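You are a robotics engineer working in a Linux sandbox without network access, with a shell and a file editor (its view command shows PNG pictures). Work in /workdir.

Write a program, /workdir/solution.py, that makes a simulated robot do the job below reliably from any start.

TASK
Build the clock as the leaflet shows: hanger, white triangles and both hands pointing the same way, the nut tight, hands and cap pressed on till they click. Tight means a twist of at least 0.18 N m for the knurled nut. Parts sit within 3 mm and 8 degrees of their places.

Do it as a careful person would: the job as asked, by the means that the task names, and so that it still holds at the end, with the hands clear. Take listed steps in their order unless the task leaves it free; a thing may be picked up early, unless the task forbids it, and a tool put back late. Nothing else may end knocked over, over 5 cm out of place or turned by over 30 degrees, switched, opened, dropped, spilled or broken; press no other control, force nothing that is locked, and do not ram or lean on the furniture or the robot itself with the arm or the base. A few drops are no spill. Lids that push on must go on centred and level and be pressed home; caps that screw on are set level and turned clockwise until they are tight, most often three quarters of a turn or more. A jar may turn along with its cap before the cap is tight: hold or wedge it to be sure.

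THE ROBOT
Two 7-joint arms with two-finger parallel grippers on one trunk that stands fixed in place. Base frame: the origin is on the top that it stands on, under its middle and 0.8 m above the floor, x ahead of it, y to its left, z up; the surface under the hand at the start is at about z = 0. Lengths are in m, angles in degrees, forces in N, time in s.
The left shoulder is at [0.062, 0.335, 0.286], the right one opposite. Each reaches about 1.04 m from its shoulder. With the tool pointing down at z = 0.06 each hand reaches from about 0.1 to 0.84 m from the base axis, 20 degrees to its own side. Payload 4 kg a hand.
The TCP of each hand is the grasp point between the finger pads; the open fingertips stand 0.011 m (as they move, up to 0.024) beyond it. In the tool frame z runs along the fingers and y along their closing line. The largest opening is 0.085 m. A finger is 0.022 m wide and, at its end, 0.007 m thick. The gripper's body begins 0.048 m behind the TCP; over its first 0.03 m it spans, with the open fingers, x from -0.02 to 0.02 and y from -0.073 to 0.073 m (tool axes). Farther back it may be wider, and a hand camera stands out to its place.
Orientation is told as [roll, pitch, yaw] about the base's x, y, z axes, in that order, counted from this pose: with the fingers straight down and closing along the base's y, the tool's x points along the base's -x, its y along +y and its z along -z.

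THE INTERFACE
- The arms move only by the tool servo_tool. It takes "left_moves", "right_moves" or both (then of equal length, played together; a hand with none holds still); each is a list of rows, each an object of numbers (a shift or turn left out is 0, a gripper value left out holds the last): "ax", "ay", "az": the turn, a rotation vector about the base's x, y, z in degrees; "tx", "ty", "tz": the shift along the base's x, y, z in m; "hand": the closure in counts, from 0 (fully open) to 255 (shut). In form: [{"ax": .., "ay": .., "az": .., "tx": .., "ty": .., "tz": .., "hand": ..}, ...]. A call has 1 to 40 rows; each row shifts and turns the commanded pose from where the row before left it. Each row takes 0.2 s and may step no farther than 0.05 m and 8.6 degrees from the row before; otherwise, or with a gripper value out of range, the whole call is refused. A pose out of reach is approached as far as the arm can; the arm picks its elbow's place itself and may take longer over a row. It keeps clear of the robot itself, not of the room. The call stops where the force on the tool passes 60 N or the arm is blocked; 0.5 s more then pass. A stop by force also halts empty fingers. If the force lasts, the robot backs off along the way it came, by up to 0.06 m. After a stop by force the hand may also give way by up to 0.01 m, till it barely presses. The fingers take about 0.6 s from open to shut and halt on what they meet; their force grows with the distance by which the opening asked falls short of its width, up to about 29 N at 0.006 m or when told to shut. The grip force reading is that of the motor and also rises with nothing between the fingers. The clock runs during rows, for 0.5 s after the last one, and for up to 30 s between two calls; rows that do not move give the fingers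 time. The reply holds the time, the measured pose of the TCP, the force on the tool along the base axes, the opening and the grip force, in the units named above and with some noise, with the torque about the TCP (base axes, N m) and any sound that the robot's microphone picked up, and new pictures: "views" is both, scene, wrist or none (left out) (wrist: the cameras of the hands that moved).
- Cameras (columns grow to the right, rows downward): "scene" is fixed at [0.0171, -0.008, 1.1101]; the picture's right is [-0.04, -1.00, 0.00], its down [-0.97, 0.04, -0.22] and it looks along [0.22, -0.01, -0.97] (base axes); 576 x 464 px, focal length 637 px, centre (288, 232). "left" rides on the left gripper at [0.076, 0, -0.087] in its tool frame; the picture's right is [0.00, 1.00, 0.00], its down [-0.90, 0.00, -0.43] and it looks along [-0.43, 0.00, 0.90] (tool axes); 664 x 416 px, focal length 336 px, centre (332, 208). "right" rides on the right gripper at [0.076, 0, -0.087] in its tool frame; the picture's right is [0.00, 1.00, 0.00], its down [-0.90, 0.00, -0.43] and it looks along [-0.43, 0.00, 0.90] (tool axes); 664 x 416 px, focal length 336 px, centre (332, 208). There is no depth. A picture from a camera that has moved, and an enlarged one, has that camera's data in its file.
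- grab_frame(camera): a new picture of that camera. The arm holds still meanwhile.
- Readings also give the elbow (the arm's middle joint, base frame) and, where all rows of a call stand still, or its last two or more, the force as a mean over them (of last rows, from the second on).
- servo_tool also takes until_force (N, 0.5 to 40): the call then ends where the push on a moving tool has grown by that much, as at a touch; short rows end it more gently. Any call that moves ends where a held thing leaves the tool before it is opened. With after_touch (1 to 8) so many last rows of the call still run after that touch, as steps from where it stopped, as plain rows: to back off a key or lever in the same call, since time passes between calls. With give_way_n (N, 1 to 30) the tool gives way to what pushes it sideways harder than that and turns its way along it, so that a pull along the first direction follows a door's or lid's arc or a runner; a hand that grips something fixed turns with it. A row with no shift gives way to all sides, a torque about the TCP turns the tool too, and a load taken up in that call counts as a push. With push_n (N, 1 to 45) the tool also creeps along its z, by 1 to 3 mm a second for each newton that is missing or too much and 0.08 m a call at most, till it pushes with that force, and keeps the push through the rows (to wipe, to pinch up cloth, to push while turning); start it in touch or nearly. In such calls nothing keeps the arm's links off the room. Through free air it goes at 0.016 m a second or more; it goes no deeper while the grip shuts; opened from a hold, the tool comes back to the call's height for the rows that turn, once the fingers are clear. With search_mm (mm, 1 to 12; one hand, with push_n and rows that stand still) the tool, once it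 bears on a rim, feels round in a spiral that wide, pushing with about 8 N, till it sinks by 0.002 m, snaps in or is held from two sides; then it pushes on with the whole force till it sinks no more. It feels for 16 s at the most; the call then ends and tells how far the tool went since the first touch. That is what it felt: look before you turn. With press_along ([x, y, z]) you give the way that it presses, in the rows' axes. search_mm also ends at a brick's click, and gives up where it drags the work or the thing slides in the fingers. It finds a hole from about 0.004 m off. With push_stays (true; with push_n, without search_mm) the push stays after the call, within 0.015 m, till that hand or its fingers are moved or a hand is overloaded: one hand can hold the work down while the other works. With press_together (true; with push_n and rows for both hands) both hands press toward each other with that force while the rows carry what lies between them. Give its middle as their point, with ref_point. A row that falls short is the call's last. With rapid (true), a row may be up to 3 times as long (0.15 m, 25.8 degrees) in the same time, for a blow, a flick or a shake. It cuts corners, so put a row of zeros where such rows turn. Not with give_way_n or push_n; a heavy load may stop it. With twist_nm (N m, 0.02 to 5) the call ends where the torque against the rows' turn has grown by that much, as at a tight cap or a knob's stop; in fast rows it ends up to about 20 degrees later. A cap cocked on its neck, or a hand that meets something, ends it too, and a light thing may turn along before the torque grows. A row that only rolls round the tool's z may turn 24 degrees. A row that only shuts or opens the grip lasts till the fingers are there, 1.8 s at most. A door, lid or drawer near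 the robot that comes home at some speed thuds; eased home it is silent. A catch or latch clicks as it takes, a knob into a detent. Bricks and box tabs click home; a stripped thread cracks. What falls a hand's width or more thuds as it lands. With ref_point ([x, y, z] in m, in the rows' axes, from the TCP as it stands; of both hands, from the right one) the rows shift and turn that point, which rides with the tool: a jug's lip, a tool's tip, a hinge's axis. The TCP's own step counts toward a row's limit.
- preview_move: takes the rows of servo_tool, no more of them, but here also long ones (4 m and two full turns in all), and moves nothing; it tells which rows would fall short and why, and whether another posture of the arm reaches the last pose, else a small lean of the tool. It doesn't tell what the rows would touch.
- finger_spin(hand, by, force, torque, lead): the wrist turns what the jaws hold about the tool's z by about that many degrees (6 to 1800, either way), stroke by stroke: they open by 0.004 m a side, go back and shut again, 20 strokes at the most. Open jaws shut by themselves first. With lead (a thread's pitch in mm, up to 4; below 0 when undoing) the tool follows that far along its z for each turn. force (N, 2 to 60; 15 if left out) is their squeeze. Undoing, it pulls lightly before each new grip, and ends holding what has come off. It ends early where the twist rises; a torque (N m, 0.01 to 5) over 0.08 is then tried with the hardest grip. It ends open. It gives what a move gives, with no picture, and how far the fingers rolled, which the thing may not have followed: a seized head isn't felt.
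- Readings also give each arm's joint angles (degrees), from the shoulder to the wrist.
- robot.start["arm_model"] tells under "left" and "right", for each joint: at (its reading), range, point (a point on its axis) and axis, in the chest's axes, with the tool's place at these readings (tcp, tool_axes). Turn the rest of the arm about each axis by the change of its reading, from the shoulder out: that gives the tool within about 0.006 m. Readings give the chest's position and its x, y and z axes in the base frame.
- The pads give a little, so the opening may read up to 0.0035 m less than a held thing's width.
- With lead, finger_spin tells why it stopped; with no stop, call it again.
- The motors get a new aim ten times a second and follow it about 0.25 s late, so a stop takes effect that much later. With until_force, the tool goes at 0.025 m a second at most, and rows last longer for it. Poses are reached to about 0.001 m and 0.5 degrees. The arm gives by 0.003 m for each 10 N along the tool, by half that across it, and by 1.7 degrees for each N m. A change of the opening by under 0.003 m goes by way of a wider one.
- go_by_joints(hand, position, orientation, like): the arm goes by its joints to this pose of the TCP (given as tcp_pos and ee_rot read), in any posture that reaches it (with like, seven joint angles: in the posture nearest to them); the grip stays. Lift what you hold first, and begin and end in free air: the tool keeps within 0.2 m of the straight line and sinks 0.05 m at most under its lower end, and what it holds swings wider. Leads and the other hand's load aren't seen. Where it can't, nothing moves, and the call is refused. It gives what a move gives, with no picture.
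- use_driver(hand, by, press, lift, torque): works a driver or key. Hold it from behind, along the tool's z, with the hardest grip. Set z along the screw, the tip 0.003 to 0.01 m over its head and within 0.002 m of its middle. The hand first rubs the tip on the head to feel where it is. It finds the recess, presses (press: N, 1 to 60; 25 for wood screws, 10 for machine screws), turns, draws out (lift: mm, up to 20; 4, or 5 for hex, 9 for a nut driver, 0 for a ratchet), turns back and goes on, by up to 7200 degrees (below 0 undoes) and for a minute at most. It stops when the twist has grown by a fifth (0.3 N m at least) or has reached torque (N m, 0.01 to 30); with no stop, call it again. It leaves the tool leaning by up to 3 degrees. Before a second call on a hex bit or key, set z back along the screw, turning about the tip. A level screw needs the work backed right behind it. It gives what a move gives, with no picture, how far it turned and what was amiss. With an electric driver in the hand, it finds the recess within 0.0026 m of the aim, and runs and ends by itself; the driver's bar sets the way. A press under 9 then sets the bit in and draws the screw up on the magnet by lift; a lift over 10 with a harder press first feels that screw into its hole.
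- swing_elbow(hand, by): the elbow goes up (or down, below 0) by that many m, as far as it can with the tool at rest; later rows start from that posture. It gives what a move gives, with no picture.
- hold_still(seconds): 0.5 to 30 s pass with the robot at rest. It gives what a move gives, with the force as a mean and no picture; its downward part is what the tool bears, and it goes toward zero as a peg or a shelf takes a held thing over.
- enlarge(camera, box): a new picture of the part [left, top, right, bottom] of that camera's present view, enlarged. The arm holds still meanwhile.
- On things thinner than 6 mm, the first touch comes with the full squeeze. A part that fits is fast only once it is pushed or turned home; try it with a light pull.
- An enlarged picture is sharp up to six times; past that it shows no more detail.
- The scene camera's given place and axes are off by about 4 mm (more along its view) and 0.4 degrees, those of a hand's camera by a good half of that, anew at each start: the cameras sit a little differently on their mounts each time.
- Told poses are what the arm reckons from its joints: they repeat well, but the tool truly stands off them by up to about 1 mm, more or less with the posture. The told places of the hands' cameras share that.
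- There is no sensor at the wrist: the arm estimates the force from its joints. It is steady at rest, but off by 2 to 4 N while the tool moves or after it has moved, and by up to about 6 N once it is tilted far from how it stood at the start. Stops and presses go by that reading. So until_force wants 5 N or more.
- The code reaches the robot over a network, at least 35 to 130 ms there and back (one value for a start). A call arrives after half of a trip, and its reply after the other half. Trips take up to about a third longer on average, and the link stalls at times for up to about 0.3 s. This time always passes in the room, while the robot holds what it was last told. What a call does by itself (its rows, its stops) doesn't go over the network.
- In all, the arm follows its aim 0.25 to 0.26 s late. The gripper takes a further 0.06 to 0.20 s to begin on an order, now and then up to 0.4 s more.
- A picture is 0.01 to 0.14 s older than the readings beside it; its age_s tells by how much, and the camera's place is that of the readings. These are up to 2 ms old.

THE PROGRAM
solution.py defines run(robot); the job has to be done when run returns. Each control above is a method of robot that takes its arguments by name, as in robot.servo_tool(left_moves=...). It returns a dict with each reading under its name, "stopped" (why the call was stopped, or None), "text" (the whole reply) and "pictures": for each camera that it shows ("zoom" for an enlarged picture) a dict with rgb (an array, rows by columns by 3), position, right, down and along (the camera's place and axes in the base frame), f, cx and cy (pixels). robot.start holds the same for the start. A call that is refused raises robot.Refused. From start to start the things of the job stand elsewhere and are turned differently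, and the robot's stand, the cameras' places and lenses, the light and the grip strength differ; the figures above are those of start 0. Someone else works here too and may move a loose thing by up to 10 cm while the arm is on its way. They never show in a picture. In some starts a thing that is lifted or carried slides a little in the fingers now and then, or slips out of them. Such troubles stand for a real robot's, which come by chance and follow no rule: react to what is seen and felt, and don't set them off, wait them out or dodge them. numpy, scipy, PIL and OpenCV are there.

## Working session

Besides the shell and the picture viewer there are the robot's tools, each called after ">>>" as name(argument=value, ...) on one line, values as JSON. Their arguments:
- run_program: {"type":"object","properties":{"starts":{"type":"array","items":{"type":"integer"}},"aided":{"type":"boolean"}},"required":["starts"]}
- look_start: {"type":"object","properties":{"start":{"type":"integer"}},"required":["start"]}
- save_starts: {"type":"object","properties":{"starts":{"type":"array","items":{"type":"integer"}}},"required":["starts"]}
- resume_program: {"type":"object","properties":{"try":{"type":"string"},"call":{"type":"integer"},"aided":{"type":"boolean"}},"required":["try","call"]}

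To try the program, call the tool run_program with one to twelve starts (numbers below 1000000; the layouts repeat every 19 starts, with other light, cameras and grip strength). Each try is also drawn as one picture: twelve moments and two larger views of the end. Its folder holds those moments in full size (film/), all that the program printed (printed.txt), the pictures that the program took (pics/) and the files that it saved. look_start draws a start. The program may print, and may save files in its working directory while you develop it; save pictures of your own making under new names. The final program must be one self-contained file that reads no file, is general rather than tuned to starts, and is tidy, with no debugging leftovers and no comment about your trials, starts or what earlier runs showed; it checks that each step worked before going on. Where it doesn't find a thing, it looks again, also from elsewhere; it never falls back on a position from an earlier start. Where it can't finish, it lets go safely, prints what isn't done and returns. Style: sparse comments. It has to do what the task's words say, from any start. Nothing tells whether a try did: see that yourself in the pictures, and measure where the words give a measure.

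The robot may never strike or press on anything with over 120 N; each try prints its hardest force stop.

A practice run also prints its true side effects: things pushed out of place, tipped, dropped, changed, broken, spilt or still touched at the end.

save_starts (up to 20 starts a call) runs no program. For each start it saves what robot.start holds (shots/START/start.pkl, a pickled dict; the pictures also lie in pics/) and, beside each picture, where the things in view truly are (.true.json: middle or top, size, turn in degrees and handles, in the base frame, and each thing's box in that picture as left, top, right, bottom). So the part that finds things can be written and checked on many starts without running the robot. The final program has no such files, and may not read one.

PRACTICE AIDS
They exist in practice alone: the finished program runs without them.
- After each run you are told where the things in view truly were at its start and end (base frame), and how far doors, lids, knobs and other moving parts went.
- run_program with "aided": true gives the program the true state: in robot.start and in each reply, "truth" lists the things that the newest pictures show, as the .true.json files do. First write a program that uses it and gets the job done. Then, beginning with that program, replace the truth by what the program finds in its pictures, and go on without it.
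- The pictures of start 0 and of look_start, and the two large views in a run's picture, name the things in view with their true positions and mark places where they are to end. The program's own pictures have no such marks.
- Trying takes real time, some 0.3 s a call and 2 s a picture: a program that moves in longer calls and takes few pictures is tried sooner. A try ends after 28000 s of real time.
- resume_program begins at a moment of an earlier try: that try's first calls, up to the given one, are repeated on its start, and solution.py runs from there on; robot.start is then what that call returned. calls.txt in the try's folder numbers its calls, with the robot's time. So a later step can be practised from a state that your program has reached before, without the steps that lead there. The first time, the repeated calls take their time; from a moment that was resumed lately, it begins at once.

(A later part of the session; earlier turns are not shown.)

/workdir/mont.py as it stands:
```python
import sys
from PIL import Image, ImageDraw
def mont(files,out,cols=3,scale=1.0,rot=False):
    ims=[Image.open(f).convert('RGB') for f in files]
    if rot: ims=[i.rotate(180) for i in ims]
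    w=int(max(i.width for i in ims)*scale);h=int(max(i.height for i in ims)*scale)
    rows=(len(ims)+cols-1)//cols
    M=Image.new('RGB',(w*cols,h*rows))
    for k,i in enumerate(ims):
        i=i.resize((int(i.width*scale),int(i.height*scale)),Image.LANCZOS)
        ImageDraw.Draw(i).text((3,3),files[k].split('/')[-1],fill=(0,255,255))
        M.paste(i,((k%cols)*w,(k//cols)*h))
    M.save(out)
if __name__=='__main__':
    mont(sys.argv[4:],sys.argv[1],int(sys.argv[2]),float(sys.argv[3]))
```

```bash
cd /workdir; for s in 5 6 10; do echo == $s; head -c 7000 runs/019_start$s/log.txt; done
```

```text
== 5
   movement [ 0.333 -0.057  0.053] [ 0.332 -0.057  0.055] s0.86
  mount [ 2.42 -2.72  0.9   0.1   0.14 -0.02] [ 0.3346 -0.0602  0.053 ] 0.1
   scan minute hand [0.283 0.309 0.012] s0.62 g44 t107
   scan minute hand [0.332 0.502 0.012] s0.00 g-1000 t95
   scan minute hand [0.497 0.025 0.012] s0.00 g-1000 t132
   scan hour hand [0.185 0.22  0.012] s0.89 g104 t0
   scan knurled nut [0.131 0.101 0.012] s0.80 g67 t0
   scan knurled nut [0.299 0.042 0.012] s0.31 g-10 t89
   scan knurled nut [0.314 0.511 0.012] s0.00 g-1000 t42
   scan knurled nut [ 0.369 -0.093  0.012] s0.29 g-14 t88
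   scan knurled nut [ 0.158 -0.212  0.012] s0.37 g-2 t19
   scan knurled nut [0.282 0.307 0.012] s0.00 g-1000 t89
   scan knurled nut [0.298 0.302 0.012] s0.00 g-1000 t87
   scan knurled nut [0.313 0.498 0.012] s0.00 g-1000 t87
   scan knurled nut [0.328 0.504 0.012] s0.00 g-1000 t88
   scan knurled nut [ 0.365 -0.167  0.012] s0.28 g-15 t45
   scan knurled nut [0.391 0.325 0.012] s0.25 g-19 t89
   scan knurled nut [0.401 0.022 0.012] s0.00 g-1000 t21
   scan knurled nut [0.497 0.025 0.012] s0.78 g35 t47
   scan knurled nut [0.524 0.362 0.012] s0.34 g-8 t65
   scan stud [ 0.158 -0.21   0.012] s0.92 g41 t0
   scan stud [0.165 0.484 0.012] s0.00 g-1000 t44
   scan stud [ 0.365 -0.167  0.012] s0.69 g36 t0
   scan stud [0.401 0.022 0.012] s0.26 g-9 t6
   scan stud [0.521 0.36  0.012] s0.44 g5 t69
   scan stud [0.282 0.307 0.012] s0.26 g-15 t6
   scan stud [0.328 0.504 0.012] s0.35 g-6 t20
   scan stud [0.524 0.362 0.012] s0.45 g5 t12
   scan cap [0.299 0.042 0.012] s0.98 g40 t0
   scan cap [0.314 0.511 0.012] s0.26 g-8 t52
   scan cap [ 0.369 -0.093  0.012] s0.41 g1 t91
   scan minute hand [ 0.397 -0.013  0.012] s0.86 g77 t0
   scan minute hand [0.292 0.306 0.012] s0.61 g29 t107
   scan minute hand [0.271 0.501 0.012] s0.00 g-1000 t67
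   scan minute hand [0.183 0.343 0.012] s0.62 g51 t130
   scan minute hand [ 0.021 -0.364  0.012] s0.21 g-21 t85
   scan knurled nut [0.507 0.066 0.012] s0.00 g-1000 t88
   scan knurled nut [ 0.509 -0.152  0.012] s0.00 g-1000 t84
   scan knurled nut [ 0.315 -0.097  0.012] s0.69 g36 t90
   scan knurled nut [0.295 0.038 0.012] s0.00 g-1000 t64
   scan knurled nut [0.252 0.511 0.012] s0.00 g-1000 t47
   scan knurled nut [0.506 0.205 0.012] s0.00 g-1000 t88
   scan knurled nut [0.508 0.103 0.012] s0.56 g14 t89
   scan knurled nut [0.49  0.359 0.012] s0.61 g26 t88
   scan knurled nut [ 0.492 -0.029  0.012] s0.00 g-1000 t87
   scan knurled nut [ 0.423 -0.165  0.012] s0.19 g-29 t49
   scan knurled nut [0.399 0.321 0.012] s0.44 g4 t72
   scan knurled nut [ 0.353 -0.171  0.012] s0.20 g-26 t45
   scan knurled nut [ 0.337 -0.111  0.012] s0.00 g-1000 t52
   scan knurled nut [ 0.336 -0.068  0.012] s0.00 g-1000 t64
   scan knurled nut [0.283 0.494 0.012] s0.00 g-1000 t67
   scan knurled nut [0.266 0.503 0.012] s0.00 g-1000 t48
   scan knurled nut [0.252 0.496 0.012] s0.00 g-1000 t89
   scan knurled nut [ 0.211 -0.051  0.012] s0.28 g-20 t0
   scan knurled nut [0.206 0.339 0.012] s0.00 g-1000 t46
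   scan knurled nut [0.173 0.481 0.012] s0.30 g-13 t67
   scan knurled nut [ 0.156 -0.253  0.012] s0.00 g-1000 t27
   scan knurled nut [ 0.154 -0.218  0.012] s0.22 g-22 t41
   scan knurled nut [ 0.021 -0.364  0.012] s0.00 g-1000 t46
   scan stud [ 0.423 -0.164  0.012] s0.90 g64 t0
   scan stud [0.399 0.321 0.012] s0.25 g-17 t23
   scan stud [ 0.336 -0.067  0.012] s0.00 g-1000 t91
   scan stud [ 0.336 -0.111  0.012] s0.00 g-1000 t70
   scan stud [0.206 0.339 0.012] s0.00 g-1000 t46
   scan stud [0.174 0.481 0.012] s0.34 g-7 t20
   scan stud [ 0.158 -0.249  0.012] s0.79 g49 t0
   scan stud [0.506 0.205 0.012] s0.61 g18 t94
   scan stud [ 0.492 -0.029  0.012] s0.53 g15 t87
   scan stud [0.399 0.321 0.012] s0.25 g-17 t23
   scan stud [ 0.337 -0.111  0.012] s0.00 g-1000 t4
   scan stud [ 0.336 -0.068  0.012] s0.00 g-1000 t91
   scan stud [0.283 0.494 0.012] s0.39 g-2 t27
   scan stud [0.266 0.503 0.012] s0.00 g-1000 t5
   scan stud [0.252 0.496 0.012] s0.00 g-1000 t48
   scan stud [ 0.211 -0.051  0.012] s0.41 g2 t69
   scan stud [0.206 0.339 0.012] s0.00 g-1000 t48
   scan stud [0.173 0.481 0.012] s0.34 g-7 t23
   scan stud [ 0.021 -0.364  0.012] s0.16 g-23 t88
   scan cap [0.509 0.089 0.012] s0.00 g-1000 t88
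   scan cap [0.507 0.066 0.012] s0.00 g-1000 t92
   scan cap [ 0.509 -0.152  0.012] s0.00 g-1000 t84
   scan cap [0.252 0.511 0.012] s0.34 g-6 t63
  mount [ 2.26 -0.05 -3.18  0.09  0.17 -0.11] [ 0.335  -0.0607  0.053 ] 0.03
   scan minute hand [ 0.277 -0.457  0.012] s0.00 g-1000 t85
   scan minute hand [ 0.352 -0.468  0.012] s0.00 g-1000 t129
   scan minute hand [ 0.273 -0.357  0.012] s0.48 g8 t107
   scan minute hand [ 0.278 -0.457  0.012] s0.00 g-1000 t85
   scan minute hand [ 0.359 -0.327  0.012] s0.47 g7 t107
   scan hour hand [ 0.245 -0.325  0.012] s0.00 g-1000 t71
   scan hour hand [ 0.322 -0.321  0.012] s0.30 g-8 t89
   scan hour hand [ 0.331 -0.425  0.012] s0.55 g16 t128
   scan hour hand [ 0.408 -0.307  0.012] s0.00 g-1000 t82
   scan knurled nut [ 0.189 -0.494  0.012] s0.00 g-1000 t37
   scan knurled nut [0.298 0.043 0.012] s0.00 g-1000 t89
   scan knurled nut [ 0.156 -0.213  0.012] s0.00 g-1000 t89
   scan knurled nut [ 0.158 -0.247  0.012] s0.00 g-1000 t87
   scan knurled nut [ 0.218 -0.5    0.012] s0.00 g-1000 t87
   scan knurled nut [ 0.278 -0.457  0.012] s0.00 g-1000 t71
   scan knurled nut [ 0.345 -0.465  0.012] s0.00 g-1000 t72
   scan knurled nut [ 0.363 -0.158  0.012] s0.00 g-1000 t89
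   scan knurled nut [ 0.376 -0.067  0.012] s0.00 g-1000 t88
   scan knurled nut [ 0.417 -0.333  0.012] s0.00 g-1000 t68
   scan knurled nut [ 0.432 -0.152  0.012] s0.00 g-1000 t89
   scan knurled nut [ 0.454 -0.308  0.012] s0.00 g-1000 t88
   scan stud [ 0.221 -0.327  0.012] s0.00 g-1000 t60
   scan stud [ 0.417 -0.333  0.012] s0.00 g-1000 t43
   scan stud [ 0.454 -0.308  0.012] s0.00 g-1000 t91
   scan stud [ 0.218 -0.5    0.012] s0.32 g-8 t92
   scan stud [ 0.345 -0.465  0.012] s0.00 g-1000 t95
   scan stud [ 0.376 -0.067  0.012] s0.41 g1 t94
   scan stud [ 0.454 -0.308  0.012] s0.00 g-1000 t91
   scan cap [0.135 0.072 0.012] s0.00 g-1000 t135
   scan cap [0.146 0.21  0.012] s0.00 g-1000 t69
   scan cap [ 0.189 -0.494  0.012] s0.27 g-8 t38
   scan cap [ 0.366 -0.039  0.012] s0.55 g11 t90
   scan minute hand [ 0.455 -0.312  0.012] s0.00 g-1000 t107
   scan minute hand [ 0.422 -0.358  0.012] s0.00 g-1000 t108
   scan minute hand [ 0.38  -0.324  0.012] s0.30 g-18 t72
   scan minute hand [ 0.317 -0.472  0.012] s0.00 g-1000 t67
   scan minute hand [ 0.202 -0.462  0.012] s0.00 g-1000 t131
   scan minute hand [ 0.162 -0.408  0.012] s0.00 g-1000 t90
   scan minute hand [ 0.379 -0.326  0.012] s0.37 g-5 t73
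   scan minute hand [ 0.31  -0.354  0.012] s0.23 g-18 t117
   scan minute hand [ 0.202 -0.462  0.012] s0.00 g-1000 t131
   scan hour hand [ 0.436 -0.413  0.012] s0.00 g-1000 t62
   scan hour hand [ 0.35  -0.421  0.012] s0.00 g-1000 t76
   scan hour hand [ 0.337 -0.326  0.012] s0.46 g7 t68
   scan h== 6
   movement [ 0.334 -0.012  0.053] [ 0.331 -0.012  0.05 ] s0.85
  mount [-1.55 -1.82 -4.39  0.13 -0.07  0.05] [ 0.3352 -0.0098  0.053 ] -0.01
   scan minute hand [0.14  0.206 0.012] s0.90 g127 t0
   scan minute hand [0.219 0.004 0.012] s0.14 g-56 t14
   scan minute hand [0.284 0.358 0.012] s0.21 g-34 t9
   scan minute hand [ 0.375 -0.259  0.012] s0.31 g-9 t50
   scan minute hand [0.025 0.448 0.012] s0.04 g-30 t66
   scan minute hand [0.14  0.206 0.012] s0.90 g127 t0
   scan minute hand [ 0.343 -0.041  0.012] s0.68 g55 t63
   scan hour hand [ 0.133 -0.048  0.012] s0.83 g95 t0
   scan hour hand [ 0.336 -0.272  0.012] s0.62 g31 t82
   scan hour hand [ 0.426 -0.267  0.012] s0.63 g35 t82
   scan knurled nut [ 0.183 -0.11   0.012] s0.76 g62 t0
   scan knurled nut [ 0.378 -0.211  0.012] s0.36 g-5 t90
   scan knurled nut [0.004 0.44  0.012] s0.00 g-1000 t69
   scan knurled nut [0.025 0.448 0.012] s0.00 g-1000 t68
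   scan knurled nut [0.22  0.004 0.012] s0.39 g-2 t20
   scan knurled nut [0.274 0.13  0.012] s0.00 g-1000 t72
   scan knurled nut [0.283 0.355 0.012] s0.30 g-11 t68
   scan knurled nut [0.299 0.351 0.012] s0.31 g-10 t67
   scan knurled nut [ 0.358 -0.132  0.012] s0.20 g-24 t46
   scan knurled nut [0.358 0.085 0.012] s0.20 g-24 t68
   scan knurled nut [ 0.371 -0.261  0.012] s0.30 g-13 t41
   scan knurled nut [0.525 0.412 0.012] s0.62 g11 t45
   scan stud [0.274 0.131 0.012] s0.91 g56 t0
   scan stud [0.301 0.381 0.012] s0.25 g-16 t64
   scan stud [0.357 0.085 0.012] s0.86 g50 t0
   scan stud [ 0.358 -0.132  0.012] s0.85 g54 t0
   scan stud [0.522 0.411 0.012] s0.45 g4 t135
   scan stud [0.004 0.44  0.012] s0.03 g-35 t69
   scan stud [0.025 0.448 0.012] s0.02 g-48 t2
   scan stud [0.22  0.004 0.012] s0.34 g-7 t46
   scan stud [0.283 0.355 0.012] s0.30 g-11 t1
   scan stud [0.299 0.351 0.012] s0.00 g-1000 t76
   scan stud [ 0.371 -0.261  0.012] s0.31 g-12 t49
   scan stud [0.525 0.412 0.012] s0.42 g1 t46
   scan cap [ 0.378 -0.211  0.012] s0.97 g39 t0
   scan minute hand [0.394 0.37  0.012] s0.50 g8 t113
   scan minute hand [0.293 0.356 0.012] s0.00 g-1000 t65
   scan minute hand [ 0.294 -0.02   0.012] s0.00 g-1000 t67
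   scan minute hand [0.187 0.338 0.012] s0.00 g-1000 t85
   scan minute hand [0.145 0.204 0.012] s0.80 g95 t0
   scan minute hand [0.291 0.356 0.012] s0.00 g-1000 t65
   scan minute hand [0.211 0.001 0.012] s0.28 g-18 t149
   scan minute hand [0.145 0.204 0.012] s0.80 g94 t0
   scan knurled nut [ 0.509 -0.109  0.012] s0.00 g-1000 t86
   scan knurled nut [ 0.375 -0.212  0.012] s0.38 g-1 t90
   scan knurled nut [ 0.316 -0.038  0.012] s0.64 g28 t90
   scan knurled nut [0.509 0.257 0.012] s0.40 g0 t68
   scan knurled nut [0.491 0.413 0.012] s0.59 g25 t88
   scan knurled nut [ 0.473 -0.151  0.012] s0.00 g-1000 t3
   scan knurled nut [0.4   0.371 0.012] s0.00 g-1000 t66
   scan knurled nut [ 0.347 -0.135  0.012] s0.00 g-1000 t42
   scan knurled nut [0.345 0.081 0.012] s0.47 g6 t71
   scan knurled nut [ 0.337 -0.011  0.012] s0.48 g10 t68
   scan knurled nut [0.307 0.349 0.012] s0.48 g9 t67
   scan knurled nut [0.291 0.356 0.012] s0.56 g19 t67
   scan knurled nut [0.264 0.128 0.012] s0.25 g-21 t42
   scan knurled nut [0.211 0.001 0.012] s0.29 g-17 t0
   scan stud [0.491 0.412 0.012] s0.36 g-5 t3
   scan stud [ 0.473 -0.15   0.012] s0.90 g65 t0
   scan stud [ 0.336 -0.011  0.012] s0.00 g-1000 t92
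   scan stud [0.309 0.378 0.012] s0.26 g-15 t74
   scan stud [0.203 0.388 0.012] s0.00 g-1000 t48
   scan stud [0.509 0.257 0.012] s0.40 g0 t87
   scan stud [0.491 0.413 0.012] s0.37 g-4 t7
   scan stud [0.4   0.371 0.012] s0.00 g-1000 t88
   scan stud [ 0.337 -0.011  0.012] s0.00 g-1000 t92
   scan stud [0.307 0.349 0.012] s0.25 g-16 t20
   scan stud [0.291 0.356 0.012] s0.25 g-16 t48
   scan stud [0.211 0.001 0.012] s0.43 g3 t65
   scan cap [0.509 0.141 0.012] s0.00 g-1000 t90
   scan cap [0.506 0.114 0.012] s0.00 g-1000 t89
  mount [ 0.54 -0.5   1.38 -0.01  0.04 -0.13] [ 0.3359 -0.0089  0.053 ] 0.03
   scan minute hand [0.144 0.198 0.012] s0.43 g8 t0
   scan minute hand [ 0.277 -0.396  0.012] s0.00 g-1000 t62
   scan minute hand [ 0.458 -0.299  0.012] s0.00 g-1000 t127
   scan minute hand [ 0.074 -0.318  0.012] s0.61 g50 t90
   scan minute hand [0.146 0.197 0.012] s0.43 g8 t0
   scan minute hand [ 0.222 -0.436  0.012] s0.00 g-1000 t86
   scan minute hand [ 0.273 -0.3    0.012] s0.00 g-1000 t109
   scan minute hand [ 0.284 -0.471  0.012] s0.00 g-1000 t63
   scan minute hand [ 0.281 -0.396  0.012] s0.00 g-1000 t62
   scan minute hand [ 0.458 -0.299  0.012] s0.00 g-1000 t127
   scan hour hand [ 0.243 -0.277  0.012] s0.45 g5 t67
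   scan hour hand [ 0.412 -0.256  0.012] s0.00 g-1000 t82
   scan hour hand [ 0.435 -0.36   0.012] s0.00 g-1000 t82
   scan knurled nut [ 0.192 -0.444  0.012] s0.00 g-1000 t63
   scan knurled nut [ 0.381 -0.209  0.012] s0.30 g-12 t88
   scan knurled nut [ 0.074 -0.318  0.012] s0.22 g-22 t90
   scan knurled nut [ 0.213 -0.313  0.012] s0.00 g-1000 t70
   scan knurled nut [0.222 0.011 0.012] s0.39 g-2 t9
   scan knurled nut [ 0.222 -0.436  0.012] s0.00 g-1000 t87
   scan knurled nut [ 0.281 -0.396  0.012] s0.00 g-1000 t88
   scan knurled nut [0.276 0.142 0.012] s0.39 g-1 t89
   scan knurled nut [ 0.36  -0.121  0.012] s0.00 g-1000 t66
   scan knurled nut [0.361 0.098 0.012] s0.00 g-1000 t22
   scan knurled nut [ 0.422 -0.277  0.012] s0.00 g-1000 t69
   scan knurled nut [ 0.458 -0.299  0.012] s0.00 g-1000 t42
   scan knurled nut [ 0.458 -0.251  0.012] s0.00 g-1000 t68
   scan knurled nut [ 0.459 -0.365  0.012] s0.54 g17 t87
   scan stud [ 0.213 -0.313  0.012] s0.17 g-26 t4
   scan stud [0.221 0.011 0.012] s0.30 g-11 t50
   scan stud [ 0.224 -0.277  0.012] s0.00 g-1000 t88
   scan stud [0.338 0.037 0.012] s0.48 g7 t68
   scan stud [ 0.421 -0.277  0.012] s0.00 g-1000 t43
   scan stud [ 0.458 -0.299  0.012] s0.00 g-1000 t43
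   scan stud [ 0.458 -0.251  0.012] s0.00 g-1000 t87
   scan stud [ 0.213 -0.313  0.012] s0.17 g-26 t4
   scan stud [0.222 0.011 0.012] s0.31 g-10 t47
   scan stud [0.361 0.098 0.012] s0.80 g48 t0
   scan stud [ 0.422 -0.277  0.012] s0.00 g-1000 t1
   scan stud [ 0.458 -0.299  0.012] s0.00 g-1000 t43
   scan stud [ 0.458 -0.251  0.012] s0.00 g-1000 t87
   scan cap [0.137 0.124 0.012] s0.00 g-1000 t67
   scan cap [ 0.192 -0.444  0.012] s0.19 g-16 t24
   scan minute hand [ 0.423 -0.302  0.012] s0.00 g-1000 t106
   scan minute hand [ 0.38  -0.274  0.012] s0.41 g2 t87
   scan minute hand [ 0.359 -0.399  0.012] s0.00 g-1000 t102
   scan minute hand [ 0.318 -0.417  0.012] s0.00 g-1000 t57
   scan minute hand [0.213 0.008 0.012] s0.18 g-40 t2
   scan minute hand [ 0.205 -0.403  0.012] s0.00 g-1000 t51
   scan minute hand [0.144 0.198 0.012] s0.66 g58 t0
   scan minute hand [ 0.423 -0.302  0.012] s0.00 g-1000 t86
   scan minute hand [ 0.349 -0.492  0.012] s0.00 g-1000 t126
   scan minute hand [ 0.379 -0.276  0.012] s0.43 g4 t87
   scan minute hand [ 0.312 -0.298  0.012] s0.37 g-4 t68
   scan minute hand [ 0.317 -0.418  0.012] s0.00 g-1000 t57
== 10
   movement [0.449 0.006 0.053] [ 0.449 -0.013  0.053] s0.26
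   movement [0.335 0.041 0.053] [0.331 0.043 0.049] s0.84
  mount [ 0.71 -1.8  -5.83  0.05  0.17  0.16] [0.3354 0.0402 0.053 ] -0.1
   scan minute hand [0.066 0.14  0.012] s0.93 g132 t0
   scan minute hand [ 0.277 -0.253  0.012] s0.00 g-1000 t44
   scan minute hand [0.284 0.407 0.012] s0.34 g-5 t63
   scan minute hand [ 0.374 -0.21   0.012] s0.58 g19 t134
   scan minute hand [0.066 0.14  0.012] s0.93 g132 t0
   scan minute hand [ 0.275 -0.252  0.012] s0.59 g9 t137
   scan minute hand [ 0.352 -0.26   0.012] s0.47 g10 t124
   scan minute hand [ 0.372 -0.211  0.012] s0.65 g27 t134
   scan hour hand [0.212 0.18  0.012] s0.77 g77 t0
   scan hour hand [ 0.414 -0.212  0.012] s0.00 g-1000 t82
   scan hour hand [ 0.43  -0.298  0.012] s0.00 g-1000 t98
   scan knurled nut [ 0.112 -0.004  0.012] s0.82 g72 t0
   scan knurled nut [0.475 0.102 0.012] s0.00 g-1000 t45
   scan knurled nut [0.095 0.467 0.012] s0.00 g-1000 t70
   scan knurled nut [ 0.187 -0.134  0.012] s0.26 g-19 t69
   scan knurled nut [ 0.275 -0.252  0.012] s0.00 g-1000 t46
   scan knurled nut [ 0.263 -0.183  0.012] s0.23 g-21 t45
   scan knurled nut [0.282 0.407 0.012] s0.00 g-1000 t63
   scan knurled nut [0.299 0.4   0.012] s0.00 g-1000 t88
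   scan knurled nut [0.301 0.428 0.012] s0.00 g-1000 t64
   scan knurled nut [ 0.305 -0.07   0.012] s0.20 g-25 t69
   scan knurled nut [0.338 0.034 0.012] s0.66 g30 t67
   scan knurled nut [0.365 0.036 0.012] s0.51 g13 t68
   scan knurled nut [0.377 0.048 0.012] s0.00 g-1000 t3
   scan stud [0.026 0.08  0.012] s0.00 g-1000 t74
   scan stud [ 0.186 -0.133  0.012] s0.90 g60 t0
   scan stud [ 0.262 -0.181  0.012] s0.92 g64 t0
   scan stud [0.298 0.433 0.012] s0.30 g-11 t65
   scan stud [ 0.304 -0.069  0.012] s0.85 g51 t0
   scan stud [0.095 0.467 0.012] s0.03 g-39 t66
   scan stud [0.282 0.407 0.012] s0.35 g-5 t46
   scan stud [0.299 0.4   0.012] s0.19 g-21 t87
   scan stud [0.365 0.036 0.012] s0.31 g-10 t50
   scan stud [0.377 0.048 0.012] s0.51 g12 t72
   scan cap [ 0.081 -0.197  0.012] s0.25 g-5 t62
   scan cap [0.475 0.102 0.012] s0.93 g36 t0
   scan minute hand [ 0.382 -0.209  0.012] s0.37 g-4 t60
   scan minute hand [0.293 0.405 0.012] s0.00 g-1000 t67
   scan minute hand [0.293 0.024 0.012] s0.00 g-1000 t67
   scan minute hand [0.073 0.14  0.012] s0.73 g74 t0
   scan minute hand [0.29  0.406 0.012] s0.00 g-1000 t62
   scan minute hand [ 0.225 -0.267  0.012] s0.44 g6 t135
   scan minute hand [0.071 0.138 0.012] s0.73 g74 t0
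   scan hour hand [ 0.407 -0.2    0.012] s0.00 g-1000 t133
   scan hour hand [ 0.323 -0.229  0.012] s0.50 g14 t45
   scan knurled nut [ 0.509 -0.056  0.012] s0.59 g19 t86
   scan knurled nut [0.472 0.099 0.012] s0.00 g-1000 t42
   scan knurled nut [0.316 0.02  0.012] s0.57 g20 t90
   scan knurled nut [0.509 0.309 0.012] s0.00 g-1000 t90
   scan knurled nut [0.491 0.469 0.012] s0.51 g15 t88
   scan knurled nut [ 0.414 -0.117  0.012] s0.18 g-29 t67
   scan knurled nut [0.4   0.42  0.012] s0.00 g-1000 t69
   scan knurled nut [0.336 0.046 0.012] s0.00 g-1000 t67
   scan knurled nut [0.337 0.002 0.012] s0.00 g-1000 t62
   scan knurled nut [0.307 0.399 0.012] s0.00 g-1000 t69
   scan knurled nut [ 0.294 -0.072  0.012] s0.00 g-1000 t89
   scan knurled nut [0.29  0.406 0.012] s0.25 g-19 t49
   scan knurled nut [ 0.26  -0.184  0.012] s0.25 g-20 t46
   scan knurled nut [ 0.176 -0.136  0.012] s0.28 g-15 t44
   scan stud [0.491 0.467 0.012] s0.35 g-6 t70
   scan stud [ 0.414 -0.117  0.012] s0.87 g58 t0
   scan stud [0.4   0.42  0.012] s0.00 g-1000 t94
   scan stud [ 0.382 -0.209  0.012] s0.26 g-16 t65
   scan stud [0.337 0.046 0.012] s0.32 g-7 t68
   scan stud [0.336 0.003 0.012] s0.00 g-1000 t92
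   scan stud [0.309 0.428 0.012] s0.22 g-21 t6
   scan stud [0.201 0.375 0.012] s0.00 g-1000 t45
   scan stud [0.035 0.078 0.012] s0.00 g-1000 t2
   scan stud [0.509 0.309 0.012] s0.40 g0 t68
   scan stud [0.491 0.469 0.012] s0.36 g-5 t3
   scan stud [0.4   0.42  0.012] s0.00 g-1000 t93
   scan stud [0.336 0.046 0.012] s0.00 g-1000 t92
   scan stud [0.337 0.002 0.012] s0.00 g-1000 t92
   scan stud [0.307 0.399 0.012] s0.24 g-19 t17
   scan stud [0.29  0.406 0.012] s0.26 g-15 t21
   scan cap [0.509 0.193 0.012] s0.57 g7 t88
   scan cap [0.506 0.166 0.012] s0.00 g-1000 t70
   scan cap [0.316 0.02  0.012] s0.49 g8 t89
  mount [-1.84  1.74 -1.38  0.05 -0.01 -0.1 ] [0.3341 0.0403 0.053 ] 0.06
   scan minute hand [0.066 0.134 0.012] s0.76 g95 t0
   scan minute hand [ 0.277 -0.336  0.012] s0.00 g-1000 t83
   scan minute hand [0.337 0.066 0.012] s0.68 g64 t63
   scan minute hand [ 0.36  -0.316  0.012] s0.00 g-1000 t112
   scan minute hand [0.059 0.124 0.012] s0.77 g96 t0
   scan minute hand [ 0.264 -0.257  0.012] s0.54 g14 t71
   scan minute hand [ 0.275 -0.221  0.012] s0.30 g-24 t9
   scan minute hand [ 0.276 -0.334  0.012] s0.00 g-1000 t85
   scan minute hand [ 0.287 -0.407  0.012] s0.56 g28 t60
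   scan minute hand [ 0.331 -0.437  0.012] s0.52 g23 t60
   scan minute hand [ 0.355 -0.235  0.012] s0.57 g21 t65
   scan minute hand [0.497 0.011 0.012] s0.00 g-1000 t132
   scan hour hand [ 0.311 -0.233  0.012] s0.00 g-1000 t82
   scan hour hand [ 0.332 -0.321  0.012] s0.00 g-1000 t62
   scan hour hand [ 0.407 -0.206  0.012] s0.00 g-1000 t112
   scan hour hand [ 0.425 -0.318  0.012] s0.60 g28 t82
   scan knurled nut [0.134 0.172 0.012] s0.00 g-1000 t87
   scan knurled nut [ 0.189 -0.395  0.012] s0.21 g-23 t64
   scan knurled nut [0.059 0.124 0.012] s0.32 g-10 t66
   scan knurled nut [ 0.074 -0.389  0.012] s0.09 g-37 t66
   scan knurled nut [ 0.186 -0.125  0.012] s0.30 g-11 t89
   scan knurled nut [ 0.21  -0.266  0.012] s0.00 g-1000 t73
   scan knurled nut [ 0.217 -0.375  0.012] s0.00 g-1000 t87
   scan knurled nut [ 0.263 -0.182  0.012] s0.26 g-16 t69
   scan knurled nut [ 0.276 -0.334  0.012] s0.00 g-1000 t85
   scan knurled nut [ 0.287 -0.407  0.012] s0.00 g-1000 t66
   scan knurled nut [ 0.304 -0.061  0.012] s0.00 g-1000 t90
   scan knurled nut [ 0.356 -0.316  0.012] s0.00 g-1000 t72
   scan knurled nut [ 0.424 -0.106  0.012] s0.00 g-1000 t19
   scan knurled nut [ 0.44  -0.345  0.012] s0.36 g-5 t63
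   scan knurled nut [ 0.451 -0.247  0.012] s0.00 g-1000 t63
   scan knurled nut [0.497 0.011 0.012] s0.77 g39 t45
   scan stud [ 0.21  -0.266  0.012] s0.17 g-25 t4
   scan stud [ 0.221 -0.228  0.012] s0.27 g-12 t74
   scan stud [ 0.392 -0.34   0.012] s0.00 g-1000 t55
   scan stud [ 0.417 -0.223  0.012] s0.00 g-1000 t137
   scan stud [ 0.44  -0.345  0.012] s0.00 g-1000 t137
   scan stud [ 0.451 -0.247  0.012] s0.00 g-1000 t48
   scan stud [ 0.074 -0.389  0.012] s0.11 g-30 t90
   scan stud [ 0.21  -0.266  0.012] s0.17 g-25 t4
   scan stud [ 0.44  -0.345  0.012] s0.00 g-1000 t137
   scan stud [ 0.451 -0.247  0.012] s0.00 g-1000 t48
   scan cap [0.134 0.172 0.012] s0.00 g-1000 t66
   scan cap [ 0.189 -0.395  0.012] s0.20 g-13 t28
   scan minute hand [ 0.42  -0.248  0.012] s0.00 g-1000 t86
   scan minute hand [ 0.316 -0.361  0.012] s0.00
```

```bash
cd /workdir; for s in 5 6 10; do echo == $s; grep -v '   scan' runs/019_start$s/log.txt | cut -c1-200 | head -60; done
```

```text
== 5
   movement [ 0.333 -0.057  0.053] [ 0.332 -0.057  0.055] s0.86
  mount [ 2.42 -2.72  0.9   0.1   0.14 -0.02] [ 0.3346 -0.0602  0.053 ] 0.1
  mount [ 2.26 -0.05 -3.18  0.09  0.17 -0.11] [ 0.335  -0.0607  0.053 ] 0.03
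  part hanger [ 0.4527 -0.118   0.017 ] 0 1.0
  part rubber washer [0.2165 0.0196 0.017 ] 0 1.0
  part steel washer [ 0.2166 -0.0454  0.017 ] 0 1.0
  part minute hand [0.3003 0.3375 0.012 ] 107 0.62
  part hour hand [0.1964 0.2152 0.009 ] 0 0.89
  part knurled nut [ 0.1298  0.0982 -0.    ] 0 0.8
  part knurled nut [0.4903 0.0325 0.0092] 47 0.78
  part stud [ 0.1563 -0.2131  0.    ] 0 0.92
  part stud [ 0.3566 -0.1583  0.009 ] 0 0.69
  part cap [0.2978 0.0405 0.009 ] 0 0.98
  part minute hand [ 0.3974 -0.0186  0.009 ] 0 0.86
  part minute hand [0.2912 0.3117 0.0138] 107 0.61
  part minute hand [0.1828 0.3502 0.0161] 130 0.62
  part knurled nut [ 0.3183 -0.1008  0.0122] 90 0.69
  part knurled nut [0.4845 0.3514 0.0116] 88 0.61
  part stud [ 0.4254 -0.1534  0.009 ] 0 0.9
  part stud [ 0.1591 -0.2475  0.    ] 0 0.79
  part stud [0.512  0.2033 0.0139] 94 0.61
DONE finding the parts 120.1 234 cpu 43
  grasp hanger right cost 8.5 direct True slant 0 yaw -90 open 0.037 p [ 0.4527 -0.114   0.0385]
   spot hanger [ 0.4534 -0.1182  0.017 ] s0.99 t0
  grasp hanger right cost 8.3 direct True slant 0 yaw -90 open 0.037 p [ 0.4534 -0.1142  0.0385]
   spot hanger [ 0.4537 -0.1186  0.017 ] s0.93 t0
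   gripped gap 0.024 force 41.1 at [ 0.0001 -0.0005 -0.0003]
   hand hanger was [ 3.4  0.  21.3] steady [ 3.5  0.  20.6] s0.72 free [ 3.2  0.  21. ] s0.71 turn 0.2 gap 0.024
   shaft [0.38 0.01 0.  ] yaw -0.31 s0.75
   hand hanger was [ 3.5  0.  20.6] steady [ 3.1 -0.3 19.7] s0.71 free [ 0.4 -0.9 23.9] s0.84 turn 2.3 gap 0.024
   stop servo_tool stopped in row 1 (right hand): the force on the tool changed by as much as was asked; the commanded pose now l
   stop servo_tool stopped in row 1 (right hand): the force on the tool changed by as much as was asked; the commanded pose now l
   stop servo_tool stopped in row 1 (right hand): the force on the tool changed by as much as was asked; the commanded pose now l
   insert (0, 0) short 0.3 rise 3.9 off [-0.24  0.35] F [-1.8 -0.2  1. ] []
  confirm hanger off [ 0.8 -0.2 -0.2] yaw 0.3 tilt 0.2 s0.88
DONE hanger 162.7 312 cpu 45
  grasp rubber washer right cost 0.4 direct True slant 0 yaw 150 open 0.047 p [0.2165 0.0196 0.0393]
   spot rubber washer [0.2174 0.019  0.017 ] s0.83 t0
  grasp rubber washer right cost 0.4 direct True slant 0 yaw 100 open 0.047 p [0.2174 0.019  0.0393]
   spot rubber washer [0.2174 0.0191 0.017 ] s0.82 t0
  grasp rubber washer right cost 0.3 direct True slant 0 yaw 70 open 0.047 p [0.2174 0.0191 0.0393]
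   spot rubber washer [0.2174 0.019  0.017 ] s0.80 t0
  grasp rubber washer right cost 0.3 direct True slant 0 yaw 10 open 0.047 p [0.2174 0.019  0.0393]
   spot rubber washer [0.2171 0.0193 0.017 ] s0.79 t0
  grasp rubber washer right cost 0.2 direct True slant 0 yaw -10 open 0.047 p [0.2171 0.0193 0.0393]
   spot rubber washer [0.2169 0.0195 0.017 ] s0.77 t0
  grasp rubber washer right cost 0.2 direct True slant 0 yaw -10 open 0.047 p [0.2169 0.0195 0.0393]
   spot rubber washer [0.217  0.0193 0.017 ] s0.74 t0
   gripped gap 0.0308 force 18.2 at [-0.0006 -0.0005  0.0012]
   hand rubber washer was [ 0.5 -0.  23.5] steady [-6.2 -1.1 23.1] s0.25 free [-6.4 -0.6 21.3] s0.29 turn 14.0 gap 0.0308
   shaft [0.17 0.21 0.01] yaw -0.04 s0.84
   hand rubber washer was [ 0.5 -0.  23.5] steady [-7.  -0.8 23.5] s0.21 free [-7.8 -0.7 21.4] s0.30 turn 21.0 gap 0.0308
   stop servo_tool stopped in row 1 (right hand): the force on the tool changed by as much as was asked; the commanded pose now l
   stop servo_tool stopped in row 1 (right hand): the force on the tool changed by as much as was asked; the commanded pose now l
   stop servo_tool stopped in row 1 (right hand): the force on the tool changed by as much as was asked; the commanded pose now l
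   insert (0, 0) short 10.3 rise 0.0 off [1.3  0.72] F [0.1 1.2 1.3] []
   hand rubber washer was [ 0.5 -0.  23.5] steady [-3.4  2.8 23.6] s0.20 free [-10.2  -2.   22.8] s0.31 turn 28.1 gap 0.0297
   stop servo_tool stopped in row 1 (right hand): the force on the tool changed by as much as was asked; the commanded pose now l
   stop servo_tool stopped in row 1 (right hand): the held thing left the tool; the commanded pose is now the measured one
   stop servo_tool stopped in row 1 (right hand): the force on the tool changed by as much as was asked; the commanded pose now l
== 6
   movement [ 0.334 -0.012  0.053] [ 0.331 -0.012  0.05 ] s0.85
  mount [-1.55 -1.82 -4.39  0.13 -0.07  0.05] [ 0.3352 -0.0098  0.053 ] -0.01
  mount [ 0.54 -0.5   1.38 -0.01  0.04 -0.13] [ 0.3359 -0.0089  0.053 ] 0.03
  part hanger [ 0.4532 -0.0678  0.017 ] 0 1.0
  part rubber washer [0.2172 0.0702 0.017 ] 0 1.0
  part steel washer [0.2172 0.0052 0.017 ] 0 1.0
  part minute hand [ 0.3307 -0.0515  0.0095] 63 0.68
  part hour hand [ 0.1438 -0.0518 -0.    ] 0 0.83
  part hour hand [ 0.3404 -0.2717  0.0107] 82 0.62
  part hour hand [ 0.4022 -0.2895  0.0117] 82 0.63
  part knurled nut [ 0.1827 -0.1154  0.    ] 0 0.76
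  part stud [0.2682 0.1305 0.009 ] 0 0.91
  part stud [ 0.3494 -0.1246  0.009 ] 0 0.85
  part cap [ 0.3757 -0.212   0.009 ] 0 0.97
  part knurled nut [ 0.3099 -0.039   0.0108] 90 0.64
  part stud [ 0.4739 -0.14    0.009 ] 0 0.9
  part minute hand [ 0.1074 -0.3374  0.0117] 90 0.61
  part stud [0.3523 0.088  0.009 ] 0 0.8
  part minute hand [ 0.1254  0.216  -0.    ] 0 0.67
  part knurled nut [0.3119 0.0165 0.0135] 90 0.62
DONE finding the parts 140.6 273 cpu 61
  grasp hanger right cost 8.6 direct True slant 0 yaw 90 open 0.037 p [ 0.4532 -0.0638  0.0385]
   spot hanger [ 0.454  -0.0673  0.017 ] s0.92 t0
  grasp hanger right cost 8.6 direct True slant 0 yaw 90 open 0.037 p [ 0.454  -0.0633  0.0385]
   spot hanger [ 0.4539 -0.0673  0.017 ] s0.96 t0
   gripped gap 0.024 force 20.3 at [-0.0006  0.0003  0.001 ]
   hand hanger was [-4.4  0.  22.5] steady [-4.9  0.6 22.8] s0.85 free [-5.6  0.6 23.7] s0.87 turn 1.8 gap 0.024
   shaft [ 0.   -0.09  0.  ] yaw -0.07 s0.82
   hand hanger was [-4.9  0.6 22.8] steady [-5.1 -0.7 22.8] s0.82 free [-4.5 -0.7 21.9] s0.87 turn 1.6 gap 0.024
   stop servo_tool stopped in row 1 (right hand): the force on the tool changed by as much as was asked; the commanded pose now l
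   stop servo_tool stopped in row 1 (right hand): the force on the tool changed by as much as was asked; the commanded pose now l
   stop servo_tool stopped in row 1 (right hand): the force on the tool changed by as much as was asked; the commanded pose now l
   insert (0, 0) short 0.1 rise 0.7 off [-0.12  0.24] F [-0.9 -0.2 -0.4] []
  confirm hanger off [0.5 0.3 0.4] yaw -0.1 tilt 0.1 s0.85
DONE hanger 178.9 338 cpu 64
  grasp rubber washer right cost 0.3 direct True slant 0 yaw 10 open 0.047 p [0.2172 0.0702 0.0393]
   spot rubber washer [0.2177 0.071  0.017 ] s0.84 t0
  grasp rubber washer right cost 0.2 direct True slant 0 yaw -10 open 0.047 p [0.2177 0.071  0.0393]
   spot rubber washer [0.2179 0.0708 0.017 ] s0.79 t0
   gripped gap 0.0336 force 18.8 at [-0.0004 -0.     -0.0002]
   hand rubber washer was [ 0.3 -0.  22.1] steady [-1.7 -0.6 22.3] s0.50 free [-1.7 -0.6 22.1] s0.52 turn 1.1 gap 0.0336
   shaft [ 0.46 -0.16 -0.  ] yaw 0.09 s0.79
   hand rubber washer was [-1.7 -0.6 22.3] steady [-1.4 -0.3 22.3] s0.46 free [-1.5 -0.3 22.3] s0.49 turn 0.9 gap 0.0336
   stop servo_tool stopped in row 1 (right hand): the force on the tool changed by as much as was asked; the commanded pose now l
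   stop servo_tool stopped in row 1 (right hand): the force on the tool changed by as much as was asked; the commanded pose now l
   stop servo_tool stopped in row 1 (right hand): the force on the tool changed by as much as was asked; the commanded pose now l
   insert (0, 0) short 11.0 rise 0.0 off [0.7 0.3] F [-0.7 -0.8 -0.7] []
   hand rubber washer was [-1.4 -0.3 22.3] steady [-3.6 -0.5 22.5] s0.39 free [-4.3 -0.3 20.6] s0.61 turn 22.6 gap 0.0317
   hand rubber washer was [-4.3 -0.3 20.6] steady [-3.6  0.1 20.2] s0.66 free [-4.3 -0.2 20. ] s0.68 turn 22.6 gap 0.0317
   stop servo_tool stopped in row 1 (right hand): the force on the tool changed by as much as was asked; the commanded pose now l
   stop servo_tool stopped in row 1 (right hand): the force on the tool changed by as much as was asked; the commanded pose now l
   stop servo_tool stopped in row 1 (right hand): the force on the tool changed by as much as was asked; the commanded pose now l
  set down rubber washer [0.2563 0.19   0.0155] tilt 0 short 0.0015
  grasp rubber washer right cost 0.4 direct True slant 0 yaw -10 open 0.047 p [0.2563 0.1901 0.0378]
   spot rubber washer [0.2564 0.191  0.009 ] s0.85 t0
  grasp rubber washer right cost 0.7 direct True slant 0 yaw -20 open 0.047 p [0.2564 0.191  0.033 ]
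   spot rubber washer [0.2569 0.191  0.009 ] s0.79 t0
   gripped gap 0.0317 force 12.3 at [-0.0002  0.0005 -0.0003]
   hand rubber washer was [ 0.3  0.  23.7] steady [-1.8 -1.2 23.5] s0.54 free [-2.1 -1.2 23.2] s0.58 turn 2.9 gap 0.0317
   shaft [ 0.16 -0.23  0.  ] yaw -0.74 s0.28
== 10
   movement [0.449 0.006 0.053] [ 0.449 -0.013  0.053] s0.26
   movement [0.335 0.041 0.053] [0.331 0.043 0.049] s0.84
  mount [ 0.71 -1.8  -5.83  0.05  0.17  0.16] [0.3354 0.0402 0.053 ] -0.1
  mount [-1.84  1.74 -1.38  0.05 -0.01 -0.1 ] [0.3341 0.0403 0.053 ] 0.06
  part hanger [ 0.4533 -0.018   0.017 ] 0 1.0
  part rubber washer [0.2175 0.1204 0.017 ] 0 1.0
  part steel washer [0.2174 0.0554 0.017 ] 0 1.0
  part minute hand [ 0.3659 -0.217   0.0162] 134 0.65
  part hour hand [0.2073 0.1682 0.009 ] 0 0.77
  part knurled nut [ 0.1106 -0.0078 -0.    ] 0 0.82
  part knurled nut [0.3425 0.0364 0.0104] 67 0.66
  part stud [ 0.1835 -0.1264  0.009 ] 0 0.9
  part stud [ 0.26   -0.1811 -0.    ] 0 0.92
  part stud [ 0.2981 -0.0639  0.009 ] 0 0.85
  part cap [0.4725 0.0998 0.009 ] 0 0.93
  part stud [ 0.4164 -0.107   0.009 ] 0 0.87
  part minute hand [0.3274 0.0867 0.0105] 63 0.68
  part minute hand [ 0.0759  0.1539 -0.    ] 0 0.77
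  part knurled nut [0.4875 0.0144 0.0109] 45 0.77
  part minute hand [ 0.1522 -0.3714  0.0148] 114 0.67
  part minute hand [0.4971 0.0925 0.0115] 86 0.72
  part minute hand [-0.077  -0.3064  0.0083] 37 0.66
  part hour hand [ 0.3482 -0.3165  0.0157] 113 0.65
  part knurled nut [0.3175 0.0789 0.0131] 90 0.69
DONE finding the parts 134.1 266 cpu 58
  grasp hanger right cost 9.2 direct True slant 0 yaw 90 open 0.037 p [ 0.4533 -0.014   0.0385]
   spot hanger [ 0.452  -0.0175  0.017 ] s0.96 t0
  grasp hanger right cost 9.2 direct True slant 0 yaw 90 open 0.037 p [ 0.452  -0.0135  0.0385]
   spot hanger [ 0.4521 -0.0175  0.017 ] s0.96 t0
   gripped gap 0.0241 force 21.6 at [ 0.0002 -0.0001 -0.    ]
   hand hanger was [-4.   0.  21.5] steady [-4.4 -0.4 21.8] s0.80 free [-5.  -0.4 22.7] s0.80 turn 2.3 gap 0.0241
   shaft [-0.06  0.22 -0.  ] yaw -0.05 s0.84
   hand hanger was [-4.4 -0.4 21.8] steady [-5.9 -1.3 22.2] s0.77 free [-6.1 -1.3 21. ] s0.89 turn 2.1 gap 0.0241
   stop servo_tool stopped in row 1 (right hand): the force on the tool changed by as much as was asked; the commanded pose now l
   stop servo_tool stopped in row 1 (right hand): the force on the tool changed by as much as was asked; the commanded pose now l
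   stop servo_tool stopped in row 1 (right hand): the force on the tool changed by as much as was asked; the commanded pose now l
   insert (0, 0) short 0.4 rise 1.3 off [ 0.22 -0.02] F [1.5 0.9 0.7] []
  confirm hanger off [ 0.3 -0.2  0.3] yaw -0.1 tilt 0.0 s0.88
DONE hanger 176.7 338 cpu 60
  grasp rubber washer right cost 0.9 direct True slant 0 yaw 70 open 0.047 p [0.2175 0.1204 0.0393]
   spot rubber washer [0.2164 0.1203 0.017 ] s0.87 t0
  grasp rubber washer right cost 0.8 direct True slant 0 yaw 110 open 0.047 p [0.2164 0.1203 0.0393]
   spot rubber washer [0.2162 0.1205 0.017 ] s0.90 t0
  grasp rubber washer right cost 0.3 direct True slant 0 yaw 80 open 0.047 p [0.2162 0.1205 0.0393]
   spot rubber washer [0.2165 0.1203 0.017 ] s0.88 t0
  grasp rubber washer right cost 0.3 direct True slant 0 yaw 70 open 0.047 p [0.2165 0.1203 0.0393]
   spot rubber washer [0.2165 0.1207 0.017 ] s0.81 t0
   gripped gap 0.0316 force 12.6 at [-0.0002 -0.0003 -0.0004]
   hand rubber washer was [ 0.3  0.  21.9] steady [-1.6 -0.3 21.7] s0.58 free [-3.4 -0.6 24.3] s0.58 turn 2.1 gap 0.0316
   shaft [-0.1   0.18 -0.01] yaw 0.08 s0.84
   hand rubber washer was [-1.6 -0.3 21.7] steady [-2.8 -0.8 21.7] s0.57 free [-4.6 -1.  24.1] s0.58 turn 2.1 gap 0.0316
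   stop servo_tool stopped in row 1 (right hand): the force on the tool changed by as much as was asked; the commanded pose now l
   stop servo_tool stopped in row 1 (right hand): the force on the tool changed by as much as was asked; the commanded pose now l
   stop servo_tool stopped in row 1 (right hand): the force on the tool changed by as much as was asked; the commanded pose now l
   insert (0, 0) short 20.0 rise 0.0 off [0.19 0.38] F [-1.5  0.8  0.5] []
   hand rubber washer was [-2.8 -0.8 21.7] steady [-3.4 -1.  22.2] s0.44 free [-4.2 -0.8 23.7] s0.53 turn 2.1 gap 0.0316
   stop servo_tool stopped in row 1 (right hand): the force on the tool changed by as much as was asked; the commanded pose now l
   stop servo_tool stopped in row 1 (right hand): the force on the tool changed by as much as was asked; the commanded pose now l
   stop servo_tool stopped in row 1 (right hand): the force on the tool changed by as much as was asked; the commanded pose now l
   insert (1, 0) short 20.4 rise 0.0 off [0.2  0.66] F [-0.3  0.  -1. ] []
```

```bash
cd /workdir; ls runs/019_start10/dbg/*.jpg | head -40 | xargs -n1 basename | tr '\n' ' '; D=runs/019_start10/dbg; python mont.py v/m.png 3 0.6 $D/003_hand.jpg $D/005_hand.jpg $D/004_shaft.jpg $D/010_spot.jpg $D/011_hand.jpg $D/013_hand.jpg $D/014_hand.jpg runs/019_start5/dbg/013_hand.jpg runs/019_start6/dbg/009_hand.jpg
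```

```text
001_spot.jpg 002_spot.jpg 003_hand.jpg 004_shaft.jpg 005_hand.jpg 006_confirm.jpg 007_spot.jpg 008_spot.jpg 009_spot.jpg 010_spot.jpg 011_hand.jpg 012_shaft.jpg 013_hand.jpg 014_hand.jpg 015_hand.jpg 016_confirm.jpg 
```

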